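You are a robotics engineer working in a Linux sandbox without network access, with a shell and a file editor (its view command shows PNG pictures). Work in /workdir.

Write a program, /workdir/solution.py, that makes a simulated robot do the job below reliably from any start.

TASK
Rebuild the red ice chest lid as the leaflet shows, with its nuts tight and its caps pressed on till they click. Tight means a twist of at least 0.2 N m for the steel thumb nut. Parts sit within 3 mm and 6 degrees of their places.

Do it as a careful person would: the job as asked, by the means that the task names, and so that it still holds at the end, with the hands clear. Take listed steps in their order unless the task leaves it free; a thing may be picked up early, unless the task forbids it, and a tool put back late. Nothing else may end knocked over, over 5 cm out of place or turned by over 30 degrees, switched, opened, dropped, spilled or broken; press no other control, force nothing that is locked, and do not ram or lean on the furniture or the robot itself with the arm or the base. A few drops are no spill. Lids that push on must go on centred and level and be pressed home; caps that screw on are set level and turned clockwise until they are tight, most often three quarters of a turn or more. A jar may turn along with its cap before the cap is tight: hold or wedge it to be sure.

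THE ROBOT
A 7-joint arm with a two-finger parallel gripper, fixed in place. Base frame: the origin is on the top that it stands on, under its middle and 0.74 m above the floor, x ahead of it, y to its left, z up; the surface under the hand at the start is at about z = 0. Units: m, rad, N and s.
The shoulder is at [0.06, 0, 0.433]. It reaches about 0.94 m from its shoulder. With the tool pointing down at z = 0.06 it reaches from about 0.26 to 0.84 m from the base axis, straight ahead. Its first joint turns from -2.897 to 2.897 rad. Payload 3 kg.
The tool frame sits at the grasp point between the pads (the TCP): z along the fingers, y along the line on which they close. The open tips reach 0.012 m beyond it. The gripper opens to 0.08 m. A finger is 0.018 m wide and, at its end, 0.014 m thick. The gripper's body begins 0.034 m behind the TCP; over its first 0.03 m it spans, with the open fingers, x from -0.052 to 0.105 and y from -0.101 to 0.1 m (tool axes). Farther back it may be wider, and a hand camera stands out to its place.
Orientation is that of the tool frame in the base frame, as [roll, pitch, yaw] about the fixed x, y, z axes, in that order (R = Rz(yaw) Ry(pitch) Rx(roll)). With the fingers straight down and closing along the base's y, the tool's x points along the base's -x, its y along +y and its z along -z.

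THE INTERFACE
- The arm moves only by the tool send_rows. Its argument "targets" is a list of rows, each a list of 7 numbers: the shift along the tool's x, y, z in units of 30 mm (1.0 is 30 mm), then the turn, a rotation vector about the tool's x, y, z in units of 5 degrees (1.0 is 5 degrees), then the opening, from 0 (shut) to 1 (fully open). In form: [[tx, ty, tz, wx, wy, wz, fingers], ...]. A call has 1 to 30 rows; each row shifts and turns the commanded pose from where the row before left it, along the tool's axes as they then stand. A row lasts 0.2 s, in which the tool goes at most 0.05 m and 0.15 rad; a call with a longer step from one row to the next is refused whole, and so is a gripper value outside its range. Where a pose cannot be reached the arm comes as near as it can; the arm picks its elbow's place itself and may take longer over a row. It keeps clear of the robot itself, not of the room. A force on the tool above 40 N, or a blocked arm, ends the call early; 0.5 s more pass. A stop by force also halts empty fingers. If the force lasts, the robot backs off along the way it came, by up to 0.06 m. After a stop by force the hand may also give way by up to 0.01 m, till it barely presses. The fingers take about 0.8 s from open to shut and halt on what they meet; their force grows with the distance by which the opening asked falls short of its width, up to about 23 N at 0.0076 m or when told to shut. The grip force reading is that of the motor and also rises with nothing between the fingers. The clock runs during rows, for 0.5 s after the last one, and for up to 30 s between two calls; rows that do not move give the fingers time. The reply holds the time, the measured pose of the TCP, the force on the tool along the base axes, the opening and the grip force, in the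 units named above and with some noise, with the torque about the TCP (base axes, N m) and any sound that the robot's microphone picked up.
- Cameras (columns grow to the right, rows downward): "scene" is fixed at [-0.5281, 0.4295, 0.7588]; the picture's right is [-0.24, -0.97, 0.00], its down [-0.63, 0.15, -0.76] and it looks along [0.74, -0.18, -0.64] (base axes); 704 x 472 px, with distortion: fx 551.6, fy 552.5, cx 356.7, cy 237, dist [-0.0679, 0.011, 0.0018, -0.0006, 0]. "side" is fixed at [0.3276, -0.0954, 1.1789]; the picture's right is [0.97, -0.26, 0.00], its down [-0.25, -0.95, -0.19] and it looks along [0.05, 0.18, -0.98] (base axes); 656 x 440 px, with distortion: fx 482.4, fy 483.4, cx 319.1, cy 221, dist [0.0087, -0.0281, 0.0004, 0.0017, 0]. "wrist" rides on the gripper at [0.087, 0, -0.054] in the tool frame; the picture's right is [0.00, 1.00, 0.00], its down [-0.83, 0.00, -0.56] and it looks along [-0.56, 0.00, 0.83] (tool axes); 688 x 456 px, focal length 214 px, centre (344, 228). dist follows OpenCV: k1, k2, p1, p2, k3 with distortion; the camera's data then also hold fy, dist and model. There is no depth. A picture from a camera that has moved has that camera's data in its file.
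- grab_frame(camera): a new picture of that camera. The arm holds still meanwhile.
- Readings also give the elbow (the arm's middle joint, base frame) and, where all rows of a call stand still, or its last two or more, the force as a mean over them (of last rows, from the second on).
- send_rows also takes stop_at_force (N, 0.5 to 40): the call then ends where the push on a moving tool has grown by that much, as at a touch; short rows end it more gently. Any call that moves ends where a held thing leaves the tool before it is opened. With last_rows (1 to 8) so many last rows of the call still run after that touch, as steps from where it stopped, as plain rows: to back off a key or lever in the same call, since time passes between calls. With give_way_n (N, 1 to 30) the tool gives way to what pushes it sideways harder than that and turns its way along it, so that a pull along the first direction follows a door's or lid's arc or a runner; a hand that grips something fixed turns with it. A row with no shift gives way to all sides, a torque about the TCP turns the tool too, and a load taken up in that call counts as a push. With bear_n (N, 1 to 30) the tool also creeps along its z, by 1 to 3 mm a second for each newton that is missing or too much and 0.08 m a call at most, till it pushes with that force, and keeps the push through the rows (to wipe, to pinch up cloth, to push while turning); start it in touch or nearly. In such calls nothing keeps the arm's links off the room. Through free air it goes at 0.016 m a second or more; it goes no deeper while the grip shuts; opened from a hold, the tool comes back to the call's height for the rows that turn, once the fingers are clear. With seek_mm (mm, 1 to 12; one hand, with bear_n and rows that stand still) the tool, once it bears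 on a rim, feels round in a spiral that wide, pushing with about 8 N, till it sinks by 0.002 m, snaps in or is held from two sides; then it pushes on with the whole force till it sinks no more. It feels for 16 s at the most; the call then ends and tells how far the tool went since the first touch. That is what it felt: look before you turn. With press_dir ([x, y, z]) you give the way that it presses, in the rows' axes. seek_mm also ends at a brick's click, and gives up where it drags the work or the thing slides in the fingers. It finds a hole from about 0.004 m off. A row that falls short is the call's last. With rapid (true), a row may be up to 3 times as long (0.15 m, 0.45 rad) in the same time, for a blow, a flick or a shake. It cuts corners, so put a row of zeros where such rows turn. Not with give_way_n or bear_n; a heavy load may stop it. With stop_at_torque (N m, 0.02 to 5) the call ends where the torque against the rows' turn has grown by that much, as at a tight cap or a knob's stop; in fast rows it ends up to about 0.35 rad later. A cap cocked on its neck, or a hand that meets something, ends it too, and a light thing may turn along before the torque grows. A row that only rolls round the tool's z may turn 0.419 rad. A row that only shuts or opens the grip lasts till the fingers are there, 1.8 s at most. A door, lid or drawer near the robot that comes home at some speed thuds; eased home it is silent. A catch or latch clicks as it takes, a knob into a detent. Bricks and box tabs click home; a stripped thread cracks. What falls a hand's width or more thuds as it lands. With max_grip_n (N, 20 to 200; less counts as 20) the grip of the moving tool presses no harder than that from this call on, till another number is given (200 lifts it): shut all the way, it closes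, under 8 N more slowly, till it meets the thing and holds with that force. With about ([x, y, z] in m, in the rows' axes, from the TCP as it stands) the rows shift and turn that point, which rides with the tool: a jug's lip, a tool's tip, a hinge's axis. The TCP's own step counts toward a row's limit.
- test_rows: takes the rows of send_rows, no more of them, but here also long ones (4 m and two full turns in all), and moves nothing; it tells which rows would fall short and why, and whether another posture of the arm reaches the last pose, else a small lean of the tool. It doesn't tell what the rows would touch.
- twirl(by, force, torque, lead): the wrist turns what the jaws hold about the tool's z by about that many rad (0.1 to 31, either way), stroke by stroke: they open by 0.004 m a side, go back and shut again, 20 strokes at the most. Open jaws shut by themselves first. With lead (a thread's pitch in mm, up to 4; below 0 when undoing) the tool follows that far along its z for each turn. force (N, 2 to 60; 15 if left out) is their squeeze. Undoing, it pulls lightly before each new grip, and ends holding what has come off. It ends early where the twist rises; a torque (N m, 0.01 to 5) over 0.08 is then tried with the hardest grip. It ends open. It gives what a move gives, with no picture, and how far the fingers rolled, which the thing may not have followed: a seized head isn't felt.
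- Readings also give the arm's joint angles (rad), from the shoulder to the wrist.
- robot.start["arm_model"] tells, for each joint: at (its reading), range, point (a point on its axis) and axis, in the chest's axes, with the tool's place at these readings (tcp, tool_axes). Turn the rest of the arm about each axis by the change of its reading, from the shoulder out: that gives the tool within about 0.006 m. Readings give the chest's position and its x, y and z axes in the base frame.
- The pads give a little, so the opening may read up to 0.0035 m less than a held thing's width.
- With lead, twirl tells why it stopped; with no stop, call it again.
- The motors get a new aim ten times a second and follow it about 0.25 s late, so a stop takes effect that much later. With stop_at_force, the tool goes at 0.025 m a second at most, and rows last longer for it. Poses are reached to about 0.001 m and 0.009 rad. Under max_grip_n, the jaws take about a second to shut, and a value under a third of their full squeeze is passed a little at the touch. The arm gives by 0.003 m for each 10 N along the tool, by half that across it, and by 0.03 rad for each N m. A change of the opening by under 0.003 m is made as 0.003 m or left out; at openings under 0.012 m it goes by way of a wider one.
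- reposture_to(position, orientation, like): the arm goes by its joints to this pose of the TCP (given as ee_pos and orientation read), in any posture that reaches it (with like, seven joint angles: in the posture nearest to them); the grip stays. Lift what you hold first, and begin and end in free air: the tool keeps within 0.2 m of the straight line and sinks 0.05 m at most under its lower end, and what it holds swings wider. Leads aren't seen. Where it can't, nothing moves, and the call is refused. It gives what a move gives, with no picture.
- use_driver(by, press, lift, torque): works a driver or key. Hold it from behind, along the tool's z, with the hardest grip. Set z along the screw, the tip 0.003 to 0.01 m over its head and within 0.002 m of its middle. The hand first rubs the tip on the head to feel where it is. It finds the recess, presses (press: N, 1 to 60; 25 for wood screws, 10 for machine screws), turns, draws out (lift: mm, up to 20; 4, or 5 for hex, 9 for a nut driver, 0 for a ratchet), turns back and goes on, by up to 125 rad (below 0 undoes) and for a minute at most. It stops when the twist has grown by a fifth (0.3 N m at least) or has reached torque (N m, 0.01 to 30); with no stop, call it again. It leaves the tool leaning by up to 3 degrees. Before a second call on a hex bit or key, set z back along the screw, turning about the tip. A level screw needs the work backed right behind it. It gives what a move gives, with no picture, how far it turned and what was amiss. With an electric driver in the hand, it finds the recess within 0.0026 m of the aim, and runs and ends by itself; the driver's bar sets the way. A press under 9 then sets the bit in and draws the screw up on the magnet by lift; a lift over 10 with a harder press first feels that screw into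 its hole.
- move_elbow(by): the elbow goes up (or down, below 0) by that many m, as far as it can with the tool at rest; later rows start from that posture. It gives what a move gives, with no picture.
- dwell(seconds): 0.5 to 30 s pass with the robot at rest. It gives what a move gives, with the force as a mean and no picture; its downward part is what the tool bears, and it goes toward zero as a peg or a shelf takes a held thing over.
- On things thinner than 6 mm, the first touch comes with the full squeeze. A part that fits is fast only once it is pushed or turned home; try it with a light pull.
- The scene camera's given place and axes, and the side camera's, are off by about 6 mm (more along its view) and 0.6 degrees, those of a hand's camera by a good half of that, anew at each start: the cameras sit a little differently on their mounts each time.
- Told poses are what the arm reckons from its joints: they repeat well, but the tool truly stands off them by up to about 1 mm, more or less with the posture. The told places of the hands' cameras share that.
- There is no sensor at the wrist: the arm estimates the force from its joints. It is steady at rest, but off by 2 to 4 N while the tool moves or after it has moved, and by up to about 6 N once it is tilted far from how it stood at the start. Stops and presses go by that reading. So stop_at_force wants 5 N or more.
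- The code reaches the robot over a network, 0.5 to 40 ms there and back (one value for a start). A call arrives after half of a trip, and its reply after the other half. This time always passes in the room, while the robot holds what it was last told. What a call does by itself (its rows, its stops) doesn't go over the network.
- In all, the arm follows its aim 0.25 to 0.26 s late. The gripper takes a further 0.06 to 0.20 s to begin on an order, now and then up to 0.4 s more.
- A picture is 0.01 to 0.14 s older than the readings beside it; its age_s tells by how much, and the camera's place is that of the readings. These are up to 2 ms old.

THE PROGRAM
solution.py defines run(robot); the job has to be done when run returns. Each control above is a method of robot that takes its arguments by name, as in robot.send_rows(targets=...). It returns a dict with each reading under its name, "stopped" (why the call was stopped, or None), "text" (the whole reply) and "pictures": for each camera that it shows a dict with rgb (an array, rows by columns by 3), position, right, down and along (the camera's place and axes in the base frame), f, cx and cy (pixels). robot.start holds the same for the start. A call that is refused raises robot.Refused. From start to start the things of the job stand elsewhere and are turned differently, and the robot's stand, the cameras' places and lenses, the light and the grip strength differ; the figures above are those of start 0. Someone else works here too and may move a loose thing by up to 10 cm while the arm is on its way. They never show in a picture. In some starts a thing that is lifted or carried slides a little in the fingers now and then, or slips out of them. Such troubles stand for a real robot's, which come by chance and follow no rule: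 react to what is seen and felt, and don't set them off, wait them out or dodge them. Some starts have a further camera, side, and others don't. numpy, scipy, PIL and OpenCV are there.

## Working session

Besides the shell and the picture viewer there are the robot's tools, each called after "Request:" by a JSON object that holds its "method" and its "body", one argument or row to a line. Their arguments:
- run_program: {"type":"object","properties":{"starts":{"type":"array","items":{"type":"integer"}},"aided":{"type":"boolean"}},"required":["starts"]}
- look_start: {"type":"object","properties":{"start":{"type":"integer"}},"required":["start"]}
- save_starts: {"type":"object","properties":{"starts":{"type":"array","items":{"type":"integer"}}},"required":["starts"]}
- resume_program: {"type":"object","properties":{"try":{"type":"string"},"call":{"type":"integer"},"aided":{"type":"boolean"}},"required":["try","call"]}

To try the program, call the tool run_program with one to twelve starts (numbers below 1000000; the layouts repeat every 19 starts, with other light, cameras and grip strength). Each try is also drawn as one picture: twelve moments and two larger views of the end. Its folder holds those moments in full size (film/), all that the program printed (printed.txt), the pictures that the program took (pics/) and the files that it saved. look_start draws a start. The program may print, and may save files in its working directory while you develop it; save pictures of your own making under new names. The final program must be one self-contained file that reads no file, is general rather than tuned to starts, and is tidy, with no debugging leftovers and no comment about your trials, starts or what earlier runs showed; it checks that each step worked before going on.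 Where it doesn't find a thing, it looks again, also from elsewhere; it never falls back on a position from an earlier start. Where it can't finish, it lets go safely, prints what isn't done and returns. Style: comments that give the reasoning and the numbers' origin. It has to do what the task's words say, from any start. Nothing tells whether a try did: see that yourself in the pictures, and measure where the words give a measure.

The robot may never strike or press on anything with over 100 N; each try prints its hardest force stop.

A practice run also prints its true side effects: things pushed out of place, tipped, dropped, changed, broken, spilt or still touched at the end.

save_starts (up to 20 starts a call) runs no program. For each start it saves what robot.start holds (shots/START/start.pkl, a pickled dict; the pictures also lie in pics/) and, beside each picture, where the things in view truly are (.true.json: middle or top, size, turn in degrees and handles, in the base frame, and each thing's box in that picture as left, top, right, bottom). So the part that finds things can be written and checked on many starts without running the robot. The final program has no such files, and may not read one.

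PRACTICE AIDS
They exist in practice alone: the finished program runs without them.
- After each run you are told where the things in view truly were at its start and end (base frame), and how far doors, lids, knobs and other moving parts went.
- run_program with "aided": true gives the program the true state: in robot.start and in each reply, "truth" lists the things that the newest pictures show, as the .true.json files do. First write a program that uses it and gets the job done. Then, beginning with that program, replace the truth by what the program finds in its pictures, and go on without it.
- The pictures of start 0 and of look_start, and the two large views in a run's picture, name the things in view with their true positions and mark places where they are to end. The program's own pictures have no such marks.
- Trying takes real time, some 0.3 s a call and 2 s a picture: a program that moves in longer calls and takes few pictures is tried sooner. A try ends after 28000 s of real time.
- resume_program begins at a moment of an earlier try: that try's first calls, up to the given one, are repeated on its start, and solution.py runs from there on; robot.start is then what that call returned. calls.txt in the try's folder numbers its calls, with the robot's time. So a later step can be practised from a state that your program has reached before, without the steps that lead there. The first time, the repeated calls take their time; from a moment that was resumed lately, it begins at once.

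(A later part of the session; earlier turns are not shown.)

```bash
cd /workdir; cat dev/src/30_shapes* dev/src/40_vision*
```

```text
# ---------------------------------------------------------------------------
# The things of the job. Sizes are measured in the hand camera's pictures.
# ---------------------------------------------------------------------------

def oblong(left, right, near, far):
    return np.array([(left, near), (right, near), (right, far), (left, far)], float)


def centred(width, length, x=0.0):
    return oblong(x - width / 2, x + width / 2, -length / 2, length / 2)


def circle(radius, x=0.0, y=0.0, sides=24):
    """A polygon whose sides touch the circle."""
    angles = np.arange(sides) * 2 * np.pi / sides
    return np.c_[np.cos(angles), np.sin(angles)] * radius / np.cos(np.pi / sides) + (x, y)


def along_outline(outline, z, spacing, corner=0.0):
    """Rows of (point, tangent, outward normal) along a counter-clockwise outline, and their sides."""
    rows, sides = [], []
    for side, (a, b) in enumerate(zip(outline, np.roll(outline, -1, 0))):
        length, (tx, ty) = np.linalg.norm(b - a) - 2 * corner, unit(b - a)
        count = max(1, round(length / spacing))
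        for place in corner + (np.arange(count) + 0.5) / count * length:
            rows.append([(a[0] + tx * place, a[1] + ty * place, z), (tx, ty, 0), (ty, -tx, 0)])
            sides.append(side)
    return np.array(rows), np.array(sides)


class Solid:
    """A convex outline drawn out from z = low to z = high in a frame."""

    def __init__(self, outline, low, high, frame=np.eye(4), spacing=2 * MM):
        count, up = len(outline), np.array([0, 0, 1.0])
        way = unit(np.roll(outline, -1, 0) - outline)
        normals = np.vstack([np.c_[way[:, 1], -way[:, 0], np.zeros(count)], -up, up])
        offsets = np.r_[(normals[:count, :2] * outline).sum(1), -low, high]
        rows, faces, creases = [], [], []
        for z, lid in ((low, count), (high, count + 1)):
            rim, sides = along_outline(outline, z, spacing)
            rows += list(rim)
            faces += [(side, lid) for side in sides]
            creases += [True] * len(rim)
        # Upright edges count only where they bound the picture: a drum has no others.
        steps = max(1, round((high - low) / spacing))
        for side, z in product(range(count), low + (np.arange(steps) + 0.5) / steps * (high - low)):
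            before = (side - 1) % count
            rows.append([(*outline[side], z), up, unit(normals[side] + normals[before])])
            faces.append((before, side))
            creases.append(False)
        self.rows, self.faces, self.creases = np.array(rows) @ frame[:3, :3].T, np.array(faces), np.array(creases)
        self.rows[:, 0] += frame[:3, 3]
        self.normals = normals @ frame[:3, :3].T
        self.offsets = offsets + self.normals @ frame[:3, 3]
        self.corners = carry(frame, [(*corner, z) for corner in outline for z in (low, high)])

    def box(self, pose=np.eye(4), pad=0.0):
        return Box(self.corners.min(0), self.corners.max(0), pose, pad)

    def edges(self, eye):
        facing = (self.normals @ eye > self.offsets)[self.faces].sum(1)
        return self.rows[(facing == 1) | ((facing == 2) & self.creases)]

    def covers(self, eye, points):
        """Whether each point lies in this solid, or behind it as seen from the eye."""
        inside = self.offsets + 0.1 * MM - points @ self.normals.T
        rate = (eye - points) @ self.normals.T
        reach = inside / np.where(np.abs(rate) < 1e-12, 1e-12, rate)
        return np.where(rate < 0, reach, 0).max(1).clip(0) < np.where(rate >= 0, reach, 1).min(1)


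class Cushion(Solid):
    """A block whose edges are rounded off. Only its outline in a picture is sharp."""

    def __init__(self, width, length, height, rounding=3.6 * MM):
        super().__init__(centred(width, length), 0, height, spacing=3 * MM)
        self.rounding = rounding
        inner = np.array([width, length, height]) / 2 - rounding
        off_corners = (np.abs((self.rows[:, 0] - (0, 0, height / 2)) * self.rows[:, 1]) < inner).all(1)
        self.rows, self.faces = self.rows[off_corners], self.faces[off_corners]
        self.rows[:, 2] = self.normals[self.faces].sum(1)
        self.rows[:, 0] -= rounding * self.rows[:, 2]

    def edges(self, eye):
        inner_faces = self.normals @ eye > self.offsets - self.rounding
        rows = self.rows[inner_faces[self.faces].sum(1) == 1]
        outward = unit(np.cross(rows[:, 1], rows[:, 0] - eye))
        rows[:, 2] = outward * np.sign((outward * rows[:, 2]).sum(1, keepdims=True))
        rows[:, 0] += self.rounding * rows[:, 2]
        return rows


class Shape:
    """Solids, and marks such as holes on their upper faces. The origin is on the underside."""

    def __init__(self, solids, marks=()):
        self.solids = solids
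        self.marks = np.concatenate([np.empty((0, 3, 3)), *marks])
        self.corners = np.vstack([np.empty((0, 3))] + [solid.corners for solid in solids])
        self.radius, self.height = np.linalg.norm(self.corners[:, :2], axis=1).max(), self.corners[:, 2].max()

    def edges(self, eye):
        """Rows of (point, tangent, outward normal) for all that shows from the eye."""
        rows = [self.marks]
        for solid in self.solids:
            shown = solid.edges(eye)
            for other in self.solids:
                if other is not solid:
                    shown = shown[~other.covers(eye, shown[:, 0])]
            rows.append(shown)
        return np.concatenate(rows)

    @cached_property
    def spheres(self):
        """Rows of (x, y, z, radius) that line the underside and each solid's edges, 16 mm apart at most."""
        rows = []
        for box in (solid.box() for solid in self.solids):
            inner = np.maximum(box.half - 3.5 * MM, 0)
            centres = lattice(*[np.linspace(-half, half, 1 + int(np.ceil(half / 0.008))) for half in inner])
            on_edge, centres = (np.abs(centres) == inner).sum(1) > 1, carry(box.frame, centres)
            rows += [(*centre, 4 * MM) for centre in centres[on_edge | (centres[:, 2] < 5 * MM)]]
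        return np.array(sorted(rows, key=lambda row: (row[0] // 0.04, row[1])))


def holes(z, *circles):
    return [along_outline(circle(*(np.array(hole) * MM), sides=12), z * MM, 1)[0] for hole in circles]


def block(left, right, near, far, low, high, spacing=2):
    return Solid(oblong(left, right, near, far) * MM, low * MM, high * MM, spacing=spacing * MM)


def drum(radius, low, high, frame=np.eye(4)):
    return Solid(circle(radius * MM), low * MM, high * MM, frame)


# The shell's frame: on the table under its middle, x along it and y toward its hinge side.
DECK = 26 * MM
POCKET_FLOOR = 8 * MM
STUD_TOP = 43 * MM
POCKETS = [(-88.5 * MM, 92 * MM), (-29.5 * MM, 66 * MM), (29.5 * MM, 66 * MM), (88.5 * MM, 92 * MM)]  # x, length
POCKET_WIDTH = 43 * MM
STUDS = np.array([(-85, 77), (85, 77), (0, -77)]) * MM
POSTS = lattice((-129, 129), (-32, 32)) * MM
RIM = along_outline(centred(292 * MM, 192 * MM), DECK, 6 * MM, corner=15 * MM)[0]
POCKET_RIMS = [along_outline(centred(POCKET_WIDTH, length, x), DECK, 6 * MM, corner=4 * MM)[0] * [[1], [1], [-1]]
               for x, length in POCKETS]
SHELL_SIZE = np.array([148 * MM, 98 * MM, DECK])

KNUCKLE = shift(0, 25 * MM, 6 * MM) @ turn(y=np.pi / 2)
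MOUNTING_HOLES = holes(8, (3.85, 0, 0), (2.9, -18, 0), (2.9, 18, 0))
SHAPES = {
    "long foam": Shape([Cushion(41.4 * MM, 90.4 * MM, 30.5 * MM)]),
    "short foam": Shape([Cushion(41.4 * MM, 64.4 * MM, 30.5 * MM)]),
    "hinge": Shape([block(-25, 25, -13, 20, 0, 8), drum(6, -25, -11.5, KNUCKLE), drum(6, 11.5, 25, KNUCKLE)],
                   MOUNTING_HOLES),
    "latch": Shape([block(-26, 26, -24, 13, 0, 8), block(-12.5, 12.5, -29, -24, 0, 10),
                    block(-12.5, 12.5, -35, -24, 10, 15)], MOUNTING_HOLES),
    "nut": Shape([drum(12, 7, 18), drum(9, 0, 7)], holes(18, (3.5, 0, 0))),
    "liner": Shape([block(-141, 141, -47, 47, 0, 4, 6), block(-115.5, 115.5, -52.7, 52.7, 0, 14.6, 6),
                    block(-35, 35, -8.7, 8.7, 14.6, 31, 4)], holes(4, *[(3.8, *post / MM) for post in POSTS])),
    "leaflet": Shape([block(-210, 210, 0, 193, 0, 2, 50)]),   # its foot
    "cap": Shape([drum(8.75, 0, 17)]),
    # For carrying: the bare shell, built round its two middle pockets, and the finished lid.
    "shell": Shape([block(-148, 148, 33, 98, 0, 26), block(-148, 148, -98, -33, 0, 26), block(-8, 8, -33, 33, 0, 26),
                    block(-148, -51, -33, 33, 0, 26), block(51, 148, -33, 33, 0, 26)]
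                   + [block(x - 3, x + 3, y - 3, y + 3, 26, 43) for x, y in np.vstack([STUDS, POSTS]) / MM]),
    "lid": Shape([block(-148, 148, -98, 98, 0, 26), block(-141, 141, -53, 53, 26, 41), block(-35, 35, -8.7, 8.7, 41, 57),
                  block(-110, 110, 64, 108, 26, 38), block(-26, 26, -112, -64, 26, 41)]
                 + [block(x - 12, x + 12, y - 12, y + 12, 34, 52) for x, y in STUDS / MM]
                 + [block(x - 9, x + 9, y - 9, y + 9, 30, 47) for x, y in POSTS / MM]),
}
WHOLE = ("shell", "lid")
NEEDED = {"long foam": 2, "short foam": 2, "hinge": 2, "latch": 1, "nut": 3, "liner": 1, "cap": 4}
# Kinds that may be taken for each other from afar, the large ones first.
RIVALS = (("liner",), ("long foam", "short foam"), ("hinge", "latch"), ("nut", "cap"))
# The turn after which a part looks the same.
PERIOD = {"long foam": np.pi, "short foam": np.pi, "hinge": 2 * np.pi, "latch": 2 * np.pi, "liner": np.pi,
          "nut": 0, "cap": 0, "shell": 2 * np.pi, "lid": 2 * np.pi}
# The heights at which a part shows its footprint. Steel sides mirror the wood: only tops count.
LEVELS = {"long foam": (0.003, 0.029), "short foam": (0.003, 0.029), "hinge": (0.002, 0.008), "latch": (0.008,),
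          "liner": (0.001, 0.014), "leaflet": (0.002,), "nut": (0.018,), "cap": (0.004, 0.017)}


@dataclass(eq=False)
class Part:
    kind: str
    pose: np.ndarray
    merit: float = 0.0   # how well it matched its pattern from afar; 1 once it was checked from close by

    @property
    def shape(self):
        return SHAPES[self.kind]

    @property
    def spheres(self):
        return np.c_[carry(self.pose, self.shape.spheres[:, :3]), self.shape.spheres[:, 3]]

    def box(self, pad=0.0):
        return Box(self.shape.corners.min(0), self.shape.corners.max(0), self.pose, pad)

    def boxes(self, pad=0.0):
        return [solid.box(self.pose, pad) for solid in self.shape.solids]

    def within(self, frame):
        """The same part, given that its pose is one in this frame."""
        return Part(self.kind, frame @ self.pose, self.merit)

# ---------------------------------------------------------------------------
# Seeing: pictures, and the fit of a shape's edges to them.
# ---------------------------------------------------------------------------

class Camera:
    """A lens at a pose whose axes are the picture's right, its down and the line of sight."""

    def __init__(self, picture):
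        self.pose = shift(*picture["position"])
        axes = np.stack([picture["right"], picture["down"], picture["along"]], 1)
        self.pose[:3, :3] = Rotation.from_matrix(axes).as_matrix()
        self.focal = np.array([picture["f"], picture.get("fy", picture["f"])], float)
        self.centre = np.array([picture["cx"], picture["cy"]], float)
        self.dist = np.array(picture.get("dist", np.zeros(5)), float)
        self.size = np.array(picture["rgb"].shape[1::-1])

    @property
    def eye(self):
        return self.pose[:3, 3]

    def project(self, points, pose=None):
        """Pixels of points; those behind the lens or far off its axis land outside the picture."""
        pose = self.pose if pose is None else pose
        local = (points - pose[:3, 3]) @ pose[:3, :3]
        flat = local[..., :2] / np.maximum(local[..., 2:], 1e-4)
        if self.dist.any():
            (k1, k2, p1, p2, k3), x, y = self.dist, flat[..., 0], flat[..., 1]
            r2 = np.minimum(x * x + y * y, 4.0)
            radial = 1 + r2 * (k1 + r2 * (k2 + r2 * k3))
            flat = np.stack([x * radial + 2 * p1 * x * y + p2 * (r2 + 2 * x * x),
                             y * radial + 2 * p2 * x * y + p1 * (r2 + 2 * y * y)], -1)
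        return np.clip(flat * self.focal + self.centre, -3000, 3000)

    def meets(self, pixels, z):
        """Where the pixels' rays meet the level z; far away if they point upward."""
        flat = cv2.undistortPoints(((pixels - self.centre) / self.focal).reshape(-1, 1, 2), np.eye(3), self.dist)
        rays = np.c_[flat[:, 0], np.ones(len(flat))].reshape(*pixels.shape[:-1], 3) @ self.pose[:3, :3].T
        return self.eye + rays * (z - self.eye[2]) / np.minimum(rays[..., 2:], -1e-3)


def sample(image, pixels, outside=0):
    """An image's values at pixels given as rows x columns x 2."""
    return cv2.remap(image, pixels.astype(np.float32), None, cv2.INTER_LINEAR, borderValue=[outside] * 3)


def paint(mask, pixels, value):
    """Fill the convex hull of the pixels, to a sixteenth of a pixel."""
    cv2.fillConvexPoly(mask, cv2.convexHull(np.rint(pixels * 16).astype(np.int32)), value, shift=4)


def past_hand(camera, opening):
    """The mask of pixels that look past the hand; `camera` stands in the tool frame.

    The outlines are those of the fingers and of the body's lower edge, 2 mm larger all round.
    """
    mask = np.ones(camera.size[::-1], np.uint8)
    for side in (-1, 1):
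        pad = lattice((-11, 11), (-2, 16), (14, -8))
        root = np.vstack([pad[pad[:, 2] < 0], lattice((-14, 14), (0, 30), (-36,))])
        for corners in (pad, root):
            paint(mask, camera.project((corners * MM + (0, opening / 2, 0)) * (1, side, 1)), 0)
    mask[int(camera.project(np.array([22 * MM, 0, -32 * MM]))[1]):] = 0
    return mask


class View(Camera):
    """A picture with its camera. `clear` marks the pixels that may be used, `screens` what is held.

    `doubt` is how far off it may show a place: 6 mm and 0.6 degrees at a metre, if uncalibrated.
    """

    def __init__(self, picture, mount=np.eye(4), clear=None, doubt=0.017, screens=()):
        super().__init__(picture)
        self.told, self.doubt, self.screens = self.pose, doubt, screens
        self.pose = self.told @ mount
        self.rgb = picture["rgb"].astype(np.float32)
        self.clear = np.ones(self.rgb.shape[:2], np.uint8) if clear is None else clear

    def shows(self, points, boxes=(), border=3):
        """Whether each point is in the picture, neither behind the hand nor behind a box."""
        clear = cv2.erode(self.clear, np.ones((2 * border + 1,) * 2, np.uint8), borderValue=0)
        shown = sample(clear, self.project(points)[None])[0] > 0
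        for box in (*boxes, *self.screens):
            shown &= ~box.hides(self.eye, points)
        return shown

    def table_mask(self, screens):
        """The usable pixels whose rays reach the table's level without meeting a box."""
        columns, rows = np.meshgrid(*[np.arange(2, size, 4) for size in self.size])
        ground = self.meets(np.stack([columns, rows], -1), 0)
        hidden = np.any([box.hides(self.eye, ground) for box in (*screens, *self.screens)], 0).astype(np.uint8)
        return self.clear * (cv2.resize(hidden * 255, tuple(self.size.tolist())) < 40)

    @cached_property
    def tones(self):
        return np.log(cv2.GaussianBlur(self.rgb, (0, 0), 0.7) + 3)

    @property
    def redness(self):
        """About 0.7 on the wooden table, lit or shaded, and 0.1 on the parts."""
        return self.tones[..., 0] - self.tones[..., 1]

    @property
    def blueness(self):
        return self.tones[..., 2] - self.tones[..., 0]


class EdgeFit:
    """Moves a pose until the edges of a shape lie on edges in the pictures.

    `edges(view, pose)` gives rows of (point, tangent, outward normal) in the thing's own frame.
    `spread` tells for each of the six ways to move (about `pivot`) how far off the pose may be.
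    With `bright`, the thing is known to be brighter than what lies outward of its edges.
    """

    STEP = 0.25  # pixels between the samples across an edge

    def __init__(self, views, edges, pose, spread, bright=False, pivot=None):
        self.views, self.edges, self.bright = views, edges, bright
        self.free = np.flatnonzero(spread)
        self.spread = np.array(spread, float)[self.free]
        self.pivot = pose if pivot is None else pivot
        self.rest = inverse(self.pivot) @ pose
        self.change = np.zeros(len(self.free))   # in units of the spread
        self.support, self.count, self.matches = 0.0, 0, []
        self.doubt = self.spread.copy()
        self.search()
        for _ in range(3):
            self.refine()
        self.pose = self.moved(self.change)

    def moved(self, change):
        six = np.zeros(6)
        six[self.free] = change * self.spread
        return self.pivot @ nudge(six) @ self.rest

    def linearise(self, view):
        """Edge points, their pixels and normals there, and how the free moves shift them."""
        pose = self.moved(self.change)
        rows = self.edges(view, pose)
        points = rows[:, 0]
        pixels = view.project(carry(pose, points))
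        along, outward = (view.project(carry(pose, points + rows[:, k] * 0.2 * MM)) - pixels for k in (1, 2))
        normals = unit(along[:, ::-1] * (1, -1))
        normals *= np.where((normals * outward).sum(1) < 0, -1, 1)[:, None]
        shifts = [((view.project(carry(self.moved(self.change + 0.01 * way), points)) - pixels) * normals).sum(1)
                  for way in np.eye(len(self.free))]
        return points, pixels, normals, np.stack(shifts, 1) / 0.01

    def strengths(self, view, pixels, normals, reach):
        """How clear an edge is (0 to 1) at each offset, up to `reach` pixels, along each normal."""
        offsets = np.arange(-reach - 2, reach + 2.01, self.STEP)
        line = pixels[:, None] + offsets[:, None] * normals[:, None]
        along = (normals[:, ::-1] * (1, -1))[:, None]
        profile = sum(sample(view.rgb, line + k * along) for k in (-1.5, -0.5, 0.5, 1.5)) / 4
        slope = gaussian_filter1d(profile, 0.6 / self.STEP, axis=1, order=1) / self.STEP
        slope = np.maximum(-slope[..., 1], 0) * 1.7 if self.bright else np.linalg.norm(slope, axis=-1)
        cut = int(2 / self.STEP)
        # Grain and wood texture give 2 to 4 grey levels a pixel, a part's outline 10 and more.
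        return (slope / (slope + 10))[:, cut:-cut]

    def search(self):
        """Try a grid over the three freest moves, so that the fit starts on the right edges."""
        found = [(view, *self.linearise(view)[1:]) for view in self.views]
        found = [item for item in found if len(item[1])]
        if not found:
            return
        effect = np.percentile(np.abs(np.vstack([item[3] for item in found])), 90, axis=0)
        counts = np.where(effect >= np.sort(effect)[-3:][0], np.clip(np.ceil(effect), 1, 10), 0).astype(int)
        grid = lattice(*[np.arange(-count, count + 1) / max(count, 1) for count in counts])
        blur = max(0.5, (effect / np.maximum(counts, 1))[counts > 0].max() / 2)
        score = np.zeros(len(grid))
        for view, pixels, normals, shifts in found:
            reach = int(min(effect.sum() + 3, 60))
            strength = gaussian_filter1d(self.strengths(view, pixels, normals, reach), blur / self.STEP, axis=1)
            index = np.rint((grid @ shifts.T + reach) / self.STEP).astype(int).clip(0, strength.shape[1] - 1)
            score += strength[np.arange(len(pixels)), index].sum(1)
        self.change = grid[np.argmax(score * (1 - 0.02 * (grid ** 2).sum(1)))]

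    def refine(self, reach=2):
        """Match each point with the clearest edge near it and solve for the least robust error."""
        self.matches, parts = [], []
        for view in self.views:
            points, pixels, normals, shifts = self.linearise(view)
            if not len(points):
                continue
            strength = self.strengths(view, pixels, normals, reach)
            peak, rows = strength[:, 1:-1].argmax(1) + 1, np.arange(len(points))
            before, best, after = (strength[rows, peak + k] for k in (-1, 0, 1))
            weight = np.where((best >= before) & (best >= after) & (best > 0.2), best, 0)
            between = np.clip(0.5 * (before - after) / np.minimum(before - 2 * best + after, -1e-9), -1, 1)
            offsets = (peak + between) * self.STEP - reach
            parts.append((shifts, offsets, weight))
            good = weight > 0
            self.matches.append((view, points[good], (pixels + offsets[:, None] * normals)[good], normals[good]))
        if not parts:
            self.support, self.count = 0.0, 0
            return
        shifts, offsets, weight = (np.concatenate(column) for column in zip(*parts))
        step = np.zeros(len(self.free))
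        for _ in range(6):
            trust = weight / (1 + ((offsets - shifts @ step) / 0.6) ** 2)
            normal = shifts.T @ (shifts * trust[:, None]) + np.eye(len(step))
            step = np.linalg.solve(normal, shifts.T @ (trust * offsets) - self.change)
        self.change = self.change + step
        self.doubt = np.sqrt(np.diag(np.linalg.inv(normal))) * self.spread
        self.count = int(((weight > 0) & (np.abs(offsets - shifts @ step) < 0.8)).sum())
        self.support = self.count / len(offsets)


def calibrate(matches, mount, shell):
    """The hand camera's true place on its mount, and the shell's pose, from matched edges.

    Views from several sides part the two; the deck's known height fixes the scale.
    """
    def errors(x):
        moved, pose = nudge(x[:6] * MM), shell @ level(*x[6:] * MM)
        misses = [((view.project(carry(pose, points), view.told @ moved) - pixels) * normals).sum(1)
                  for view, points, pixels, normals in matches]
        return np.concatenate(misses + [x[:3] / 8, x[3:6] / 12])  # twice the mount's stated errors

    first = np.r_[mount[:3, 3], Rotation.from_matrix(mount[:3, :3]).as_rotvec(), 0, 0, 0] / MM
    x = least_squares(errors, first, loss="soft_l1", f_scale=0.3, diff_step=None, max_nfev=25).x
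    return nudge(x[:6] * MM), shell @ level(*x[6:] * MM)


def contrast(image):
    """Local contrast, clipped so that no one bright thing outweighs a pattern."""
    return np.clip(image - cv2.GaussianBlur(image, (0, 0), 5), -0.15, 0.15)


def shell_guesses(views, cell=4 * MM):
    """Likely poses of the shell, the best first: its pale deck and darker pockets seen from above."""
    xs = np.arange(-0.9, 0.9, cell)
    ground = np.stack([*np.meshgrid(xs, xs), np.full((len(xs),) * 2, DECK)], -1)
    maps = []
    for view in views:
        pixels = view.project(ground)
        seen = cv2.erode(sample(view.clear, pixels), np.ones((9, 9), np.uint8))
        maps.append(contrast(np.log(sample(view.rgb, pixels)[..., 1] + 4)) * seen)
    u, v = np.meshgrid(*[np.arange(-0.2, 0.2 + cell / 2, cell)] * 2)
    found = []
    for yaw in np.arange(0, 180, 3) * DEG:
        x, y = np.abs(u * np.cos(yaw) + v * np.sin(yaw)), np.abs(v * np.cos(yaw) - u * np.sin(yaw))
        pattern = ((x < SHELL_SIZE[0]) & (y < SHELL_SIZE[1])).astype(np.float32)
        for middle, length in POCKETS:
            pattern[(np.abs(x - middle) < POCKET_WIDTH / 2) & (y < length / 2)] = 0.6
        pattern = contrast(pattern)
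        score = sum(np.maximum(cv2.filter2D(image, -1, pattern), 0) for image in maps) / (pattern ** 2).sum()
        for _ in range(3):
            _, best, _, (column, row) = cv2.minMaxLoc(score)
            found.append((best, level(xs[column], xs[row], yaw)))
            cv2.circle(score, (column, row), 12, 0, -1)
    guesses = []
    for _, pose in sorted(found, key=lambda item: -item[0]):
        if all(apart(pose, other) > 0.05 for other in guesses):
            guesses.append(pose)
    return guesses
```

```bash
cd /workdir; cat dev/src/45_finding* dev/src/50_bench*
```

```text
class Plan:
    """A stretch of table seen from above, merged from several views.

    Each view is thrown onto the levels of a part's top and bottom. What is not wood on both, in
    most views, is a footprint; gloss and knots in the wood move from view to view and drop out.
    """

    CELL = 2 * MM

    def __init__(self, views, frame, low, high, deck_colour, screens):
        """`screens` are boxes that may stand between the cameras and the table."""
        self.views, self.frame, self.low, self.deck_colour = views, frame, np.array(low), deck_colour
        x, y = np.meshgrid(*[np.arange(a, b, self.CELL) for a, b in zip(low, high)])
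        self.ground = carry(frame, np.stack([x, y, 0 * x], -1))
        self.free = np.ones(x.shape, np.uint8)
        self.masks, self.weights = [view.table_mask(screens) for view in views], []
        for view in views:   # near and steep views count most
            distance = np.linalg.norm(self.ground - view.eye, axis=-1)
            self.weights.append((view.eye[2] / distance ** 2) ** 2 * (distance < 0.55))

    def exclude(self, box):
        paint(self.free, (carry(inverse(self.frame), box.corners())[:, :2] - self.low) / self.CELL, 0)

    def merge(self, images, levels):
        """The weighted mean over the views of the least value on the levels; 0.25 where unseen."""
        total, weight = 0.25e-3, 1e-3
        for view, image, mask, share in zip(self.views, images, self.masks, self.weights):
            pixels = [view.project(self.ground + (0, 0, z)) for z in levels]
            share = share * np.min([sample(mask, place) for place in pixels], 0)
            total = total + share * np.min([sample(image, place) for place in pixels], 0)
            weight = weight + share
        return (total / weight).astype(np.float32)

    def footprints(self, kind):
        red, green, blue = self.deck_colour
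        if "foam" in kind:   # log(blue / red) lies 0.6 above the deck's on foam, and below it on wood
            likeness = [(view.blueness - np.log(blue / red) - 0.1) / 0.2 for view in self.views]
        else:                # log(red / green) lies 0.3 (gloss) to 0.6 above the deck's on wood
            likeness = [(np.log(red / green) + 0.28 - view.redness) / 0.16 for view in self.views]
        return self.merge([np.clip(image, 0, 1).astype(np.float32) for image in likeness], LEVELS[kind])

    def pattern(self, kind, yaw):
        """A footprint (sum 1) with a 6 mm ring round it (sum -1)."""
        shape = SHAPES[kind]
        half = int(shape.radius / self.CELL) + 6
        fine = np.zeros((4 * (2 * half + 1),) * 2, np.uint8)
        for solid in shape.solids:
            paint(fine, 4 * (carry(turn(z=yaw), solid.corners)[:, :2] / self.CELL + half) + 1.5, 1)
        ring = cv2.dilate(fine, cv2.getStructuringElement(cv2.MORPH_ELLIPSE, (25, 25))) - fine
        inside, ring = (cv2.resize(image.astype(np.float32), None, fx=0.25, fy=0.25, interpolation=cv2.INTER_AREA)
                        for image in (fine, ring))
        return inside / inside.sum() - ring / ring.sum()

    def match(self, kind, yaws):
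        """For each cell the best score of the kind's pattern, and its turn."""
        image = self.footprints(kind) * self.free
        scores = np.array([cv2.filter2D(image, -1, self.pattern(kind, yaw), borderType=cv2.BORDER_REPLICATE)
                           for yaw in yaws])
        return scores.max(0), yaws[scores.argmax(0)]

    def best(self, kind, scores, yaws):
        cell = np.unravel_index((scores * self.free).argmax(), scores.shape)
        x, y = self.low + np.array(cell[::-1]) * self.CELL
        return Part(kind, self.frame @ level(x, y, yaws[cell]), scores[cell] * self.free[cell])

    def parts(self):
        """All that looks like a part. Large ones go first, as a small pattern also fits their corners."""
        found = []
        for rivals in RIVALS:
            step = (3 if rivals == ("liner",) else 7.5) * DEG
            matches = {kind: self.match(kind, np.arange(0, PERIOD[kind] + 0.01, step)) for kind in rivals}
            while True:
                part = max((self.best(kind, *matches[kind]) for kind in rivals), key=lambda part: part.merit)
                if part.merit < 0.42:   # real parts score 0.55 to 0.9
                    break
                found.append(part)
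                self.exclude(part.box(3 * MM))
        return found


# ---------------------------------------------------------------------------
# What stands where, and the looks that find it out.
# ---------------------------------------------------------------------------

LEAFLET_LEAN = turn(x=60 * DEG)
LEAFLET_SIZE = (0.21, 0.306)   # half its width, and its length up the slope


class Bench:
    """The state of the workplace. Its frame is the nest's, with y pointing away from the robot."""

    CELL = 5 * MM
    LINE = np.arange(-0.9, 0.9, CELL)   # the cells' places along either axis

    def __init__(self):
        self.frame = None
        self.nest = None       # the shell's pose between its cleats
        self.shell = None
        self.leaflet = None    # the middle of its lower edge
        self.wood = None       # the cells that have been seen as bare table
        self.bounds = None     # how far the table has been seen to reach: right, near, far
        self.loose = []        # parts on the table
        self.mounted = []      # parts on the shell, with poses in the shell's frame
        self.held = None       # the part in the hand, with its pose in the tool frame
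        self.phantoms = []     # what looked like a part from afar, but not from close by
        self.reserved = []     # boxes round places that are to stay free

    def discard(self, part):
        self.loose.remove(part)
        self.phantoms.append(part)

    def leave(self, part):
        """Note that a part now lies on the table."""
        if part.kind in WHOLE:
            self.shell = part.pose
        else:
            self.loose.append(part)

    def settle(self, shell, views, paleness):
        """Begin the bench anew from the shell's pose."""
        self.nest = self.shell = self.frame = shell
        if carry(inverse(shell), [(*AXIS, 0)])[0, 1] > 0:
            self.frame = shell @ turn(z=np.pi)
        self.wood = None
        self.see_table(views, paleness)

    def wood_in(self, view, paleness):
        """The cells that a view shows as wood, which is much redder than the pale things."""
        x, y = np.meshgrid(self.LINE, self.LINE)
        pixels = view.project(carry(self.frame, np.stack([x, y, 0 * x], -1)))
        wood = sample(view.redness * view.clear, pixels) > paleness + 0.28
        return binary_erosion(wood, iterations=1 + int(view.doubt / self.CELL))

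    def see_table(self, views, paleness):
        """Extend the table's known bounds by the rows and columns that hold 10 cm of wood."""
        self.wood = np.any([self.wood_in(view, paleness) for view in views]
                           + [self.wood] * (self.wood is not None), 0)
        self.bounds = []
        for axis, side in ((0, 1), (1, -1), (1, 1)):
            lacking = (self.wood.sum(axis) * self.CELL < 0.1) & (side * self.LINE > 0.3)
            self.bounds.append(side * np.abs(self.LINE[lacking]).min(initial=0.9))

    def is_table(self, points):
        """For each set of points, whether all are over the table and most have been seen bare."""
        local = carry(inverse(self.frame), points)[..., :2]
        bare = sample(self.wood.astype(np.float32), (local - self.LINE[0]) / self.CELL)
        return (bare.mean(-1) > 0.6) & (local[..., 1].min(-1) > self.bounds[1] + 0.01)

    def furniture(self):
        """What the arm keeps off besides the job: walls, leaflets and the neighbouring job.

        Walls stand 1 cm beyond where the table ends, behind and to the right. Until the leaflet
        has been seen it may be 8 cm along and 3 cm across from its place behind the nest. The
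        neighbouring job fills the table from 0.4 m left of the nest's middle on.
        """
        right, _, far = self.bounds
        behind, (half, length) = self.frame @ shift(y=0.236), LEAFLET_SIZE
        stand, along, across = (behind, 0.08, 0.03) if self.leaflet is None else (self.leaflet, 0, 0)
        return [Box((-half - along, 0, -0.2), (half + along, length, across), stand @ LEAFLET_LEAN, 8 * MM),
                Box((-0.8, 0, -0.2), (-0.29, length, 0.015), behind @ LEAFLET_LEAN),
                Box((-1.2, -0.15, 0), (-0.4, 0.3, 0.045), self.frame),
                Box((-1.2, -0.15, 0), (-0.46, 0.3, 0.2), self.frame),
                Box((-2, far, 0), (2, 2, 2), self.frame),
                Box((right, -2, 0), (2, 2, 2), self.frame)]

    def cleats(self):
        """The four strips of the nest, 12 mm high."""
        ends = [((-45, 99, 0), (45, 114, 12)), ((149, -38, 0), (164, 38, 12))]
        return [Box(np.array(low) * MM, np.array(high) * MM, self.nest @ turn(z=yaw))
                for (low, high), yaw in product(ends, (0, np.pi))]

    def shell_boxes(self):
        """The shell's body, its studs and posts, and what is mounted on it."""
        boxes = [Box(SHELL_SIZE * (-1, -1, 0), SHELL_SIZE, self.shell)]
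        boxes += [Box((*xy, DECK), (*xy, STUD_TOP - 3 * MM), self.shell, 3 * MM) for xy in (*STUDS, *POSTS)]
        return boxes + self.mounted_boxes(self.shell)

    def mounted_boxes(self, shell, pad=0.0):
        return [box for part in self.mounted for box in part.within(shell).boxes(pad)]

    def obstacles(self, *but):
        """All that stands in the hand's way, but for what it holds and the parts named."""
        if self.shell is None:
            return []
        lifted = any(part and part.kind in WHOLE for part in (self.held, *but))
        loose = [part.box(2 * MM) for part in self.loose if part not in but]
        return self.furniture() + self.cleats() + ([] if lifted else self.shell_boxes()) + loose

    def shell_edges(self, view, pose):
        """The deck's rim and the rims of its empty pockets, as far as they show."""
        rows = np.concatenate([RIM] + POCKET_RIMS)
        return rows[view.shows(carry(pose, rows[:, 0]), STAND + self.mounted_boxes(pose, 2 * MM))]

    def shell_in(self, view, near):
        """The shell's pose as one close view shows it round a point, or None.

        It includes the play of the arm's joints in that posture, so it suits the next move only.
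        """
        fit = EdgeFit([view], self.shell_edges, self.shell, (2.5 * MM, 2.5 * MM, 0.5 * MM, 0, 0, 1 * DEG),
                      bright=True, pivot=shift(*near))
        note("shell", round(fit.support, 2), fit.count, fit.change * fit.spread / MM, fit.doubt / MM)
        return shift(z=-fit.pose[2, 3]) @ fit.pose if fit.support > 0.7 and fit.count > 15 else None

    def find_leaflet(self, views, deck_colour):
        """Place the leaflet by its footprint, then more closely by the edges of its white sheet."""
        plan = Plan(views, self.frame, (-0.34, 0.16), (0.32, 0.46), deck_colour, STAND)
        found = plan.best("leaflet", *plan.match("leaflet", np.arange(-6, 7) * DEG))
        half, length = LEAFLET_SIZE
        rows = along_outline(oblong(-half, half, 0, length), 0, 0.012)[0] @ LEAFLET_LEAN[:3, :3].T
        rows = rows[rows[:, 0, 2] < 0.12]
        near = [view for view in views if apart(view.pose, found.pose) < 0.5]
        fit = EdgeFit(near, lambda view, pose: rows[view.shows(carry(pose, rows[:, 0]), STAND)],
                      found.pose, (0.04, 0.005, 0, 0, 0, 1.5 * DEG), bright=True)
        if fit.count > 30 and apart(fit.pose, self.frame @ shift(y=0.236)) < 0.1:
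            self.leaflet = fit.pose
        found.pose, found.merit = fit.pose, fit.support
        return found

    def parts_in(self, views, deck_colour, low=None, high=None):
        """The parts that the views show on the table, or on a stretch of it."""
        right, near, far = self.bounds
        low = np.maximum((-0.39, near), (-1, -1) if low is None else low)
        high = np.minimum((right, far), (1, 1) if high is None else high)
        shell = self.shell_boxes()[:1] + self.mounted_boxes(self.shell)
        plan = Plan(views, self.frame, low, high, deck_colour, STAND + self.furniture() + shell)
        for box in self.cleats() + shell:
            plan.exclude(box)
        parts = plan.parts()
        for part, phantom in product(parts, self.phantoms):
            if apart(part.pose, phantom.pose) < 8 * MM:
                part.merit /= 2
        return parts


class Eyes:
    """Aims the hand camera and keeps the bench up to date."""

    def __init__(self, arm, bench):
        self.arm, self.bench = arm, bench
        self.lens = Camera(arm.robot.start["pictures"]["wrist"])   # in the tool frame
        self.lens.pose = inverse(arm.pose) @ self.lens.pose
        self.mount = np.eye(4)
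        self.deck_colour = np.array([125.0, 110.0, 90.0])   # beige; measured once the shell is found

    @property
    def paleness(self):
        return np.log(self.deck_colour[0] / self.deck_colour[1])

    def snap(self):
        picture = self.arm.robot.grab_frame(camera="wrist")["pictures"]["wrist"]
        screens = self.bench.held.within(self.arm.pose).boxes(3 * MM) if self.bench.held else []
        return View(picture, self.mount, past_hand(self.lens, self.arm.opening), 0.0, screens)

    def aims(self, target, distances, tilts=(0, 20, -20, 40), rows=(130, 210)):
        """Tool poses that show the target in the picture's middle column, from all sides."""
        poses = []
        for distance, tilt, row, yaw in product(distances, tilts, rows, np.arange(0, 360, 30)):
            ray = self.lens.pose[:3, :3] @ unit(np.array([0, (row - self.lens.centre[1]) / self.lens.focal[1], 1]))
            poses.append(shift(*target) @ turn(z=yaw * DEG) @ DOWN @ turn(y=tilt * DEG)
                         @ shift(*-(self.lens.eye + distance * ray)))
        return np.array(poses)

    def sharpness(self, poses, points):
        """For each tool pose and each point on a level face, the pixels to a millimetre; 0 if unseen."""
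        clear = cv2.erode(past_hand(self.lens, self.arm.opening), np.ones((25, 25), np.uint8), borderValue=0)
        local = carry(np.linalg.inv(poses), points)
        seen = sample(clear, self.lens.project(local)) > 0
        eyes = carry(poses, [self.lens.eye])[:, 0]
        for box in STAND + (self.bench.furniture() if self.bench.shell is not None else []):
            seen &= ~box.hides(eyes[:, None], points)
        distance = np.linalg.norm(points - eyes[:, None], axis=-1)
        steep = np.maximum(eyes[:, None, 2] - points[:, 2], 0) / distance
        return seen * self.lens.focal[0] * MM / distance * np.sqrt(steep)

    def look(self, poses, worth):
        """Take a picture from the worthiest of the poses that the arm can take with 12 mm to spare."""
        boxes = [Box(-box.half, box.half, box.frame, box.pad + 0.012) for box in self.bench.obstacles()]
        usable = (worth > 0) & (self.arm.hand_gap(poses, self.arm.opening, boxes, self.arm.load) > 6 * MM)
        order = [i for i in np.argsort(-worth) if usable[i]]
        for first in range(0, min(len(order), 320), 16):
            batch = order[first:first + 16]
            postures, costs = self.arm.postures(poses[batch][:, None], self.arm.opening, boxes, self.arm.load)
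            gain = worth[batch] / worth[order[0]] - 0.15 * costs
            for k in [k for k in np.argsort(-gain) if np.isfinite(costs[k])][:3]:
                try:
                    self.arm.travel(poses[batch[k]], postures[k])
                except Trouble:
                    if self.arm.dropped:
                        raise
                    continue
                return self.snap()
        return None

    def look_anew(self, target, points, distance, before):
        """A picture of the points round a target, from another side than the views `before`."""
        poses = self.aims(target, (distance, distance + 0.04))
        worth = np.minimum(self.sharpness(poses, points), 1.2).mean(1)
        for view in before:
            turned = wrap(np.array([heading(pose) for pose in poses]) - heading(self.tool_of(view)))
            worth *= np.clip(np.abs(turned), 0.1, 1.3)
        return self.look(poses, worth)

    def look_round(self, target, points, distances):
        """Pictures of the points round a target, each from another side."""
        views = []
        for distance in distances:
            views += filter(None, [self.look_anew(target, points, distance, views)])
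        return views

    def tool_of(self, view):
        return view.told @ inverse(self.lens.pose)

    # -- the shell --

    def find_shell(self):
        """Guess from the first pictures; where that misleads, add some from high above and guess again."""
        pictures = self.arm.robot.start["pictures"]
        views = [View(picture, clear=past_hand(self.lens, WIDE) if camera == "wrist" else None)
                 for camera, picture in pictures.items()]
        inward = np.append(AXIS + unit(self.arm.pose[:2, 3] - AXIS) * 0.33, 0.38)
        for again in range(3):
            for guess in shell_guesses(views)[:1 + again]:
                if self.study_shell(guess, views):
                    return
            for yaw in np.arange(again * 45, 360, 90) * DEG:
                poses = np.array([shift(*inward) @ turn(z=yaw + more) @ DOWN for more in (0, 0.3, -0.3)])
                views += filter(None, [self.look(poses, np.ones(3))])
        raise Trouble("the lid shell was not found")

    def study_shell(self, guess, views):
        """Look at the shell from five sides, which also calibrates the camera's mount."""
        bench, matches, close, taken = self.bench, [], [], []
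        bench.settle(guess, views, self.paleness)
        rims = np.concatenate([RIM] + POCKET_RIMS)[::4, 0]
        for distance in (0.26, 0.17, 0.15, 0.17, 0.15):
            view = self.look_anew((*bench.shell[:2, 3], DECK), carry(bench.shell, rims), distance, taken)
            if view is None:
                continue
            taken.append(view)
            # Before the first calibration the camera's distance is uncertain too: try three.
            starts = [(0, (8 * MM, 8 * MM, 4 * MM, 0.005, 0.005, 2 * DEG))] if matches else [
                (z, (0.025, 0.025, 4 * MM, 0.005, 0.005, 5 * DEG)) for z in (-7 * MM, 0, 7 * MM)]
            fit = max((EdgeFit([view], bench.shell_edges, shift(z=z) @ bench.shell, spread, bright=True)
                       for z, spread in starts), key=lambda fit: fit.support)
            note("study", round(fit.support, 2), fit.count)
            if fit.support < 0.7 or fit.count < 60:
                views.append(view)
                if not matches:
                    return False
                continue
            matches += fit.matches
            close.append(view)
            self.mount, bench.shell = calibrate(matches, self.mount, bench.shell)
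            for view in close:
                view.pose = view.told @ self.mount
            bench.settle(bench.shell, views + close, self.paleness)
        if len(close) < 3:
            return False
        bench.nest = bench.shell = self.hinge_side_out(close)
        self.views = close
        ribs = carry(bench.shell, lattice((-0.059, 0, 0.059), np.linspace(-0.06, 0.06, 7), (DECK,)))
        self.deck_colour = np.median([colour for view in close for colour in
                                      sample(view.rgb, view.project(ribs)[None])[0][view.shows(ribs, STAND)]], axis=0)
        return True

    def hinge_side_out(self, views):
        """Turn the shell's frame half round if its studs and pins stand where plain deck should be."""
        patch = lattice(np.arange(-5, 6) * MM, np.arange(-5, 6) * MM, (DECK,))
        marks = [(x + pin, y, 0) for (x, y), pin in product(STUDS, (-18 * MM, 0, 18 * MM))]
        roughness = []
        for pose in (self.bench.shell, self.bench.shell @ turn(z=np.pi)):
            patches = [(view, carry(pose, patch + mark)) for view, mark in product(views, marks)]
            greens = [sample(view.rgb, view.project(points)[None])[0, :, 1] for view, points in patches
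                      if view.shows(points, STAND).all()]
            roughness.append(np.median([green.std() / green.mean() for green in greens] or [0]))
        return self.bench.shell @ turn(z=np.pi * (roughness[1] > roughness[0]))

    def follow_shell(self):
        """Measure the shell anew from two sides: work on it shifts it, and so may other people."""
        bench, views = self.bench, []
        for distances, doubts in (((0.17, 0.17), (4 * MM, 20 * MM)), ((0.28, 0.28), (20 * MM,))):
            views += self.look_round((*bench.shell[:2, 3], DECK), carry(bench.shell, RIM[::4, 0]), distances)
            guesses = [bench.shell] if len(doubts) > 1 else [
                guess @ turn(z=np.pi * (guess[:, 0] @ bench.shell[:, 0] < 0)) for guess in shell_guesses(views)[:3]]
            for guess, doubt in product(guesses, doubts):
                fit = EdgeFit(views, bench.shell_edges, guess, (doubt, doubt, 0, 0, 0, doubt / 0.15), bright=True)
                note("follow", round(fit.support, 2), fit.count, (inverse(bench.shell) @ fit.pose)[:2, 3] / MM, heading(inverse(bench.shell) @ fit.pose) / DEG)
                if fit.support > 0.7 and fit.count > 60:
                    bench.shell = fit.pose
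                    return views
        raise Trouble("the shell was not found again")

    # -- the table --

    def table_points(self, cell):
        """Points of the table, between the neighbouring job and the walls, that the arm might reach."""
        right, near, far = self.bench.bounds
        points = carry(self.bench.frame, lattice(np.arange(-0.36, right - 0.02, cell),
                                                 np.arange(near + 0.02, far - 0.02, cell), (0.01,)))
        taken = np.any([box.distance(points) < 0 for box in STAND + self.bench.furniture() + self.bench.shell_boxes()], 0)
        return points[~taken & (np.linalg.norm(points[:, :2] - AXIS, axis=1) < 0.95)]

    def cover(self, views, enough=0.5):
        """Add pictures until they show all of the table with `enough` pixels to a millimetre."""
        points = self.table_points(0.04)
        poses = np.concatenate([self.aims(target, (0.3,), (0, -20, 30), (170,))[k % 2::2]
                                for k, target in enumerate(self.table_points(0.12))])
        poses = poses[self.arm.hand_gap(poses, self.arm.opening, self.bench.obstacles()) > 0.02]
        covers, wanted = self.sharpness(poses, points) > enough, np.ones(len(points), bool)
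        while len(views) < 24:
            for view in views:
                wanted &= self.sharpness(self.tool_of(view)[None], points)[0] < 0.95 * enough
            worth = (covers & wanted).sum(1).astype(float)
            view = self.look(poses, worth * (worth >= 2))
            if view is None:
                break
            views.append(view)
            self.bench.see_table([view], self.paleness)

    def survey(self, views):
        """List all loose parts. Once the leaflet is placed, more of the table is known to be open."""
        self.cover(views)
        if self.bench.leaflet is None:
            self.bench.find_leaflet(views, self.deck_colour)
            self.cover(views)
        self.bench.loose = self.bench.parts_in(views, self.deck_colour)
        note("survey", len(views), [(p.kind, p.pose[:2, 3].round(3).tolist(), round(float(p.merit), 2)) for p in self.bench.loose])

    def search(self, place, radius=0.13):
        """List anew the parts round a place; by default as far as someone may have moved one."""
        bench, points = self.bench, self.table_points(0.02)
        points = points[np.linalg.norm(points[:, :2] - place[:2], axis=1) < radius]
        views = self.look_round((*place[:2], 0), points, (0.22, 0.22, 0.18))
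        middle = carry(inverse(bench.frame), [place])[0, :2]
        found = bench.parts_in(views, self.deck_colour, middle - radius - 0.16, middle + radius + 0.16)

        def near(part):
            return np.linalg.norm(part.pose[:2, 3] - place[:2]) < radius

        bench.loose = [part for part in bench.loose if not near(part)] + [part for part in found if near(part)]
        note("search", place, len(views), [(p.kind, p.pose[:2, 3].round(3).tolist(), round(float(p.merit), 2)) for p in found if near(p)])
```

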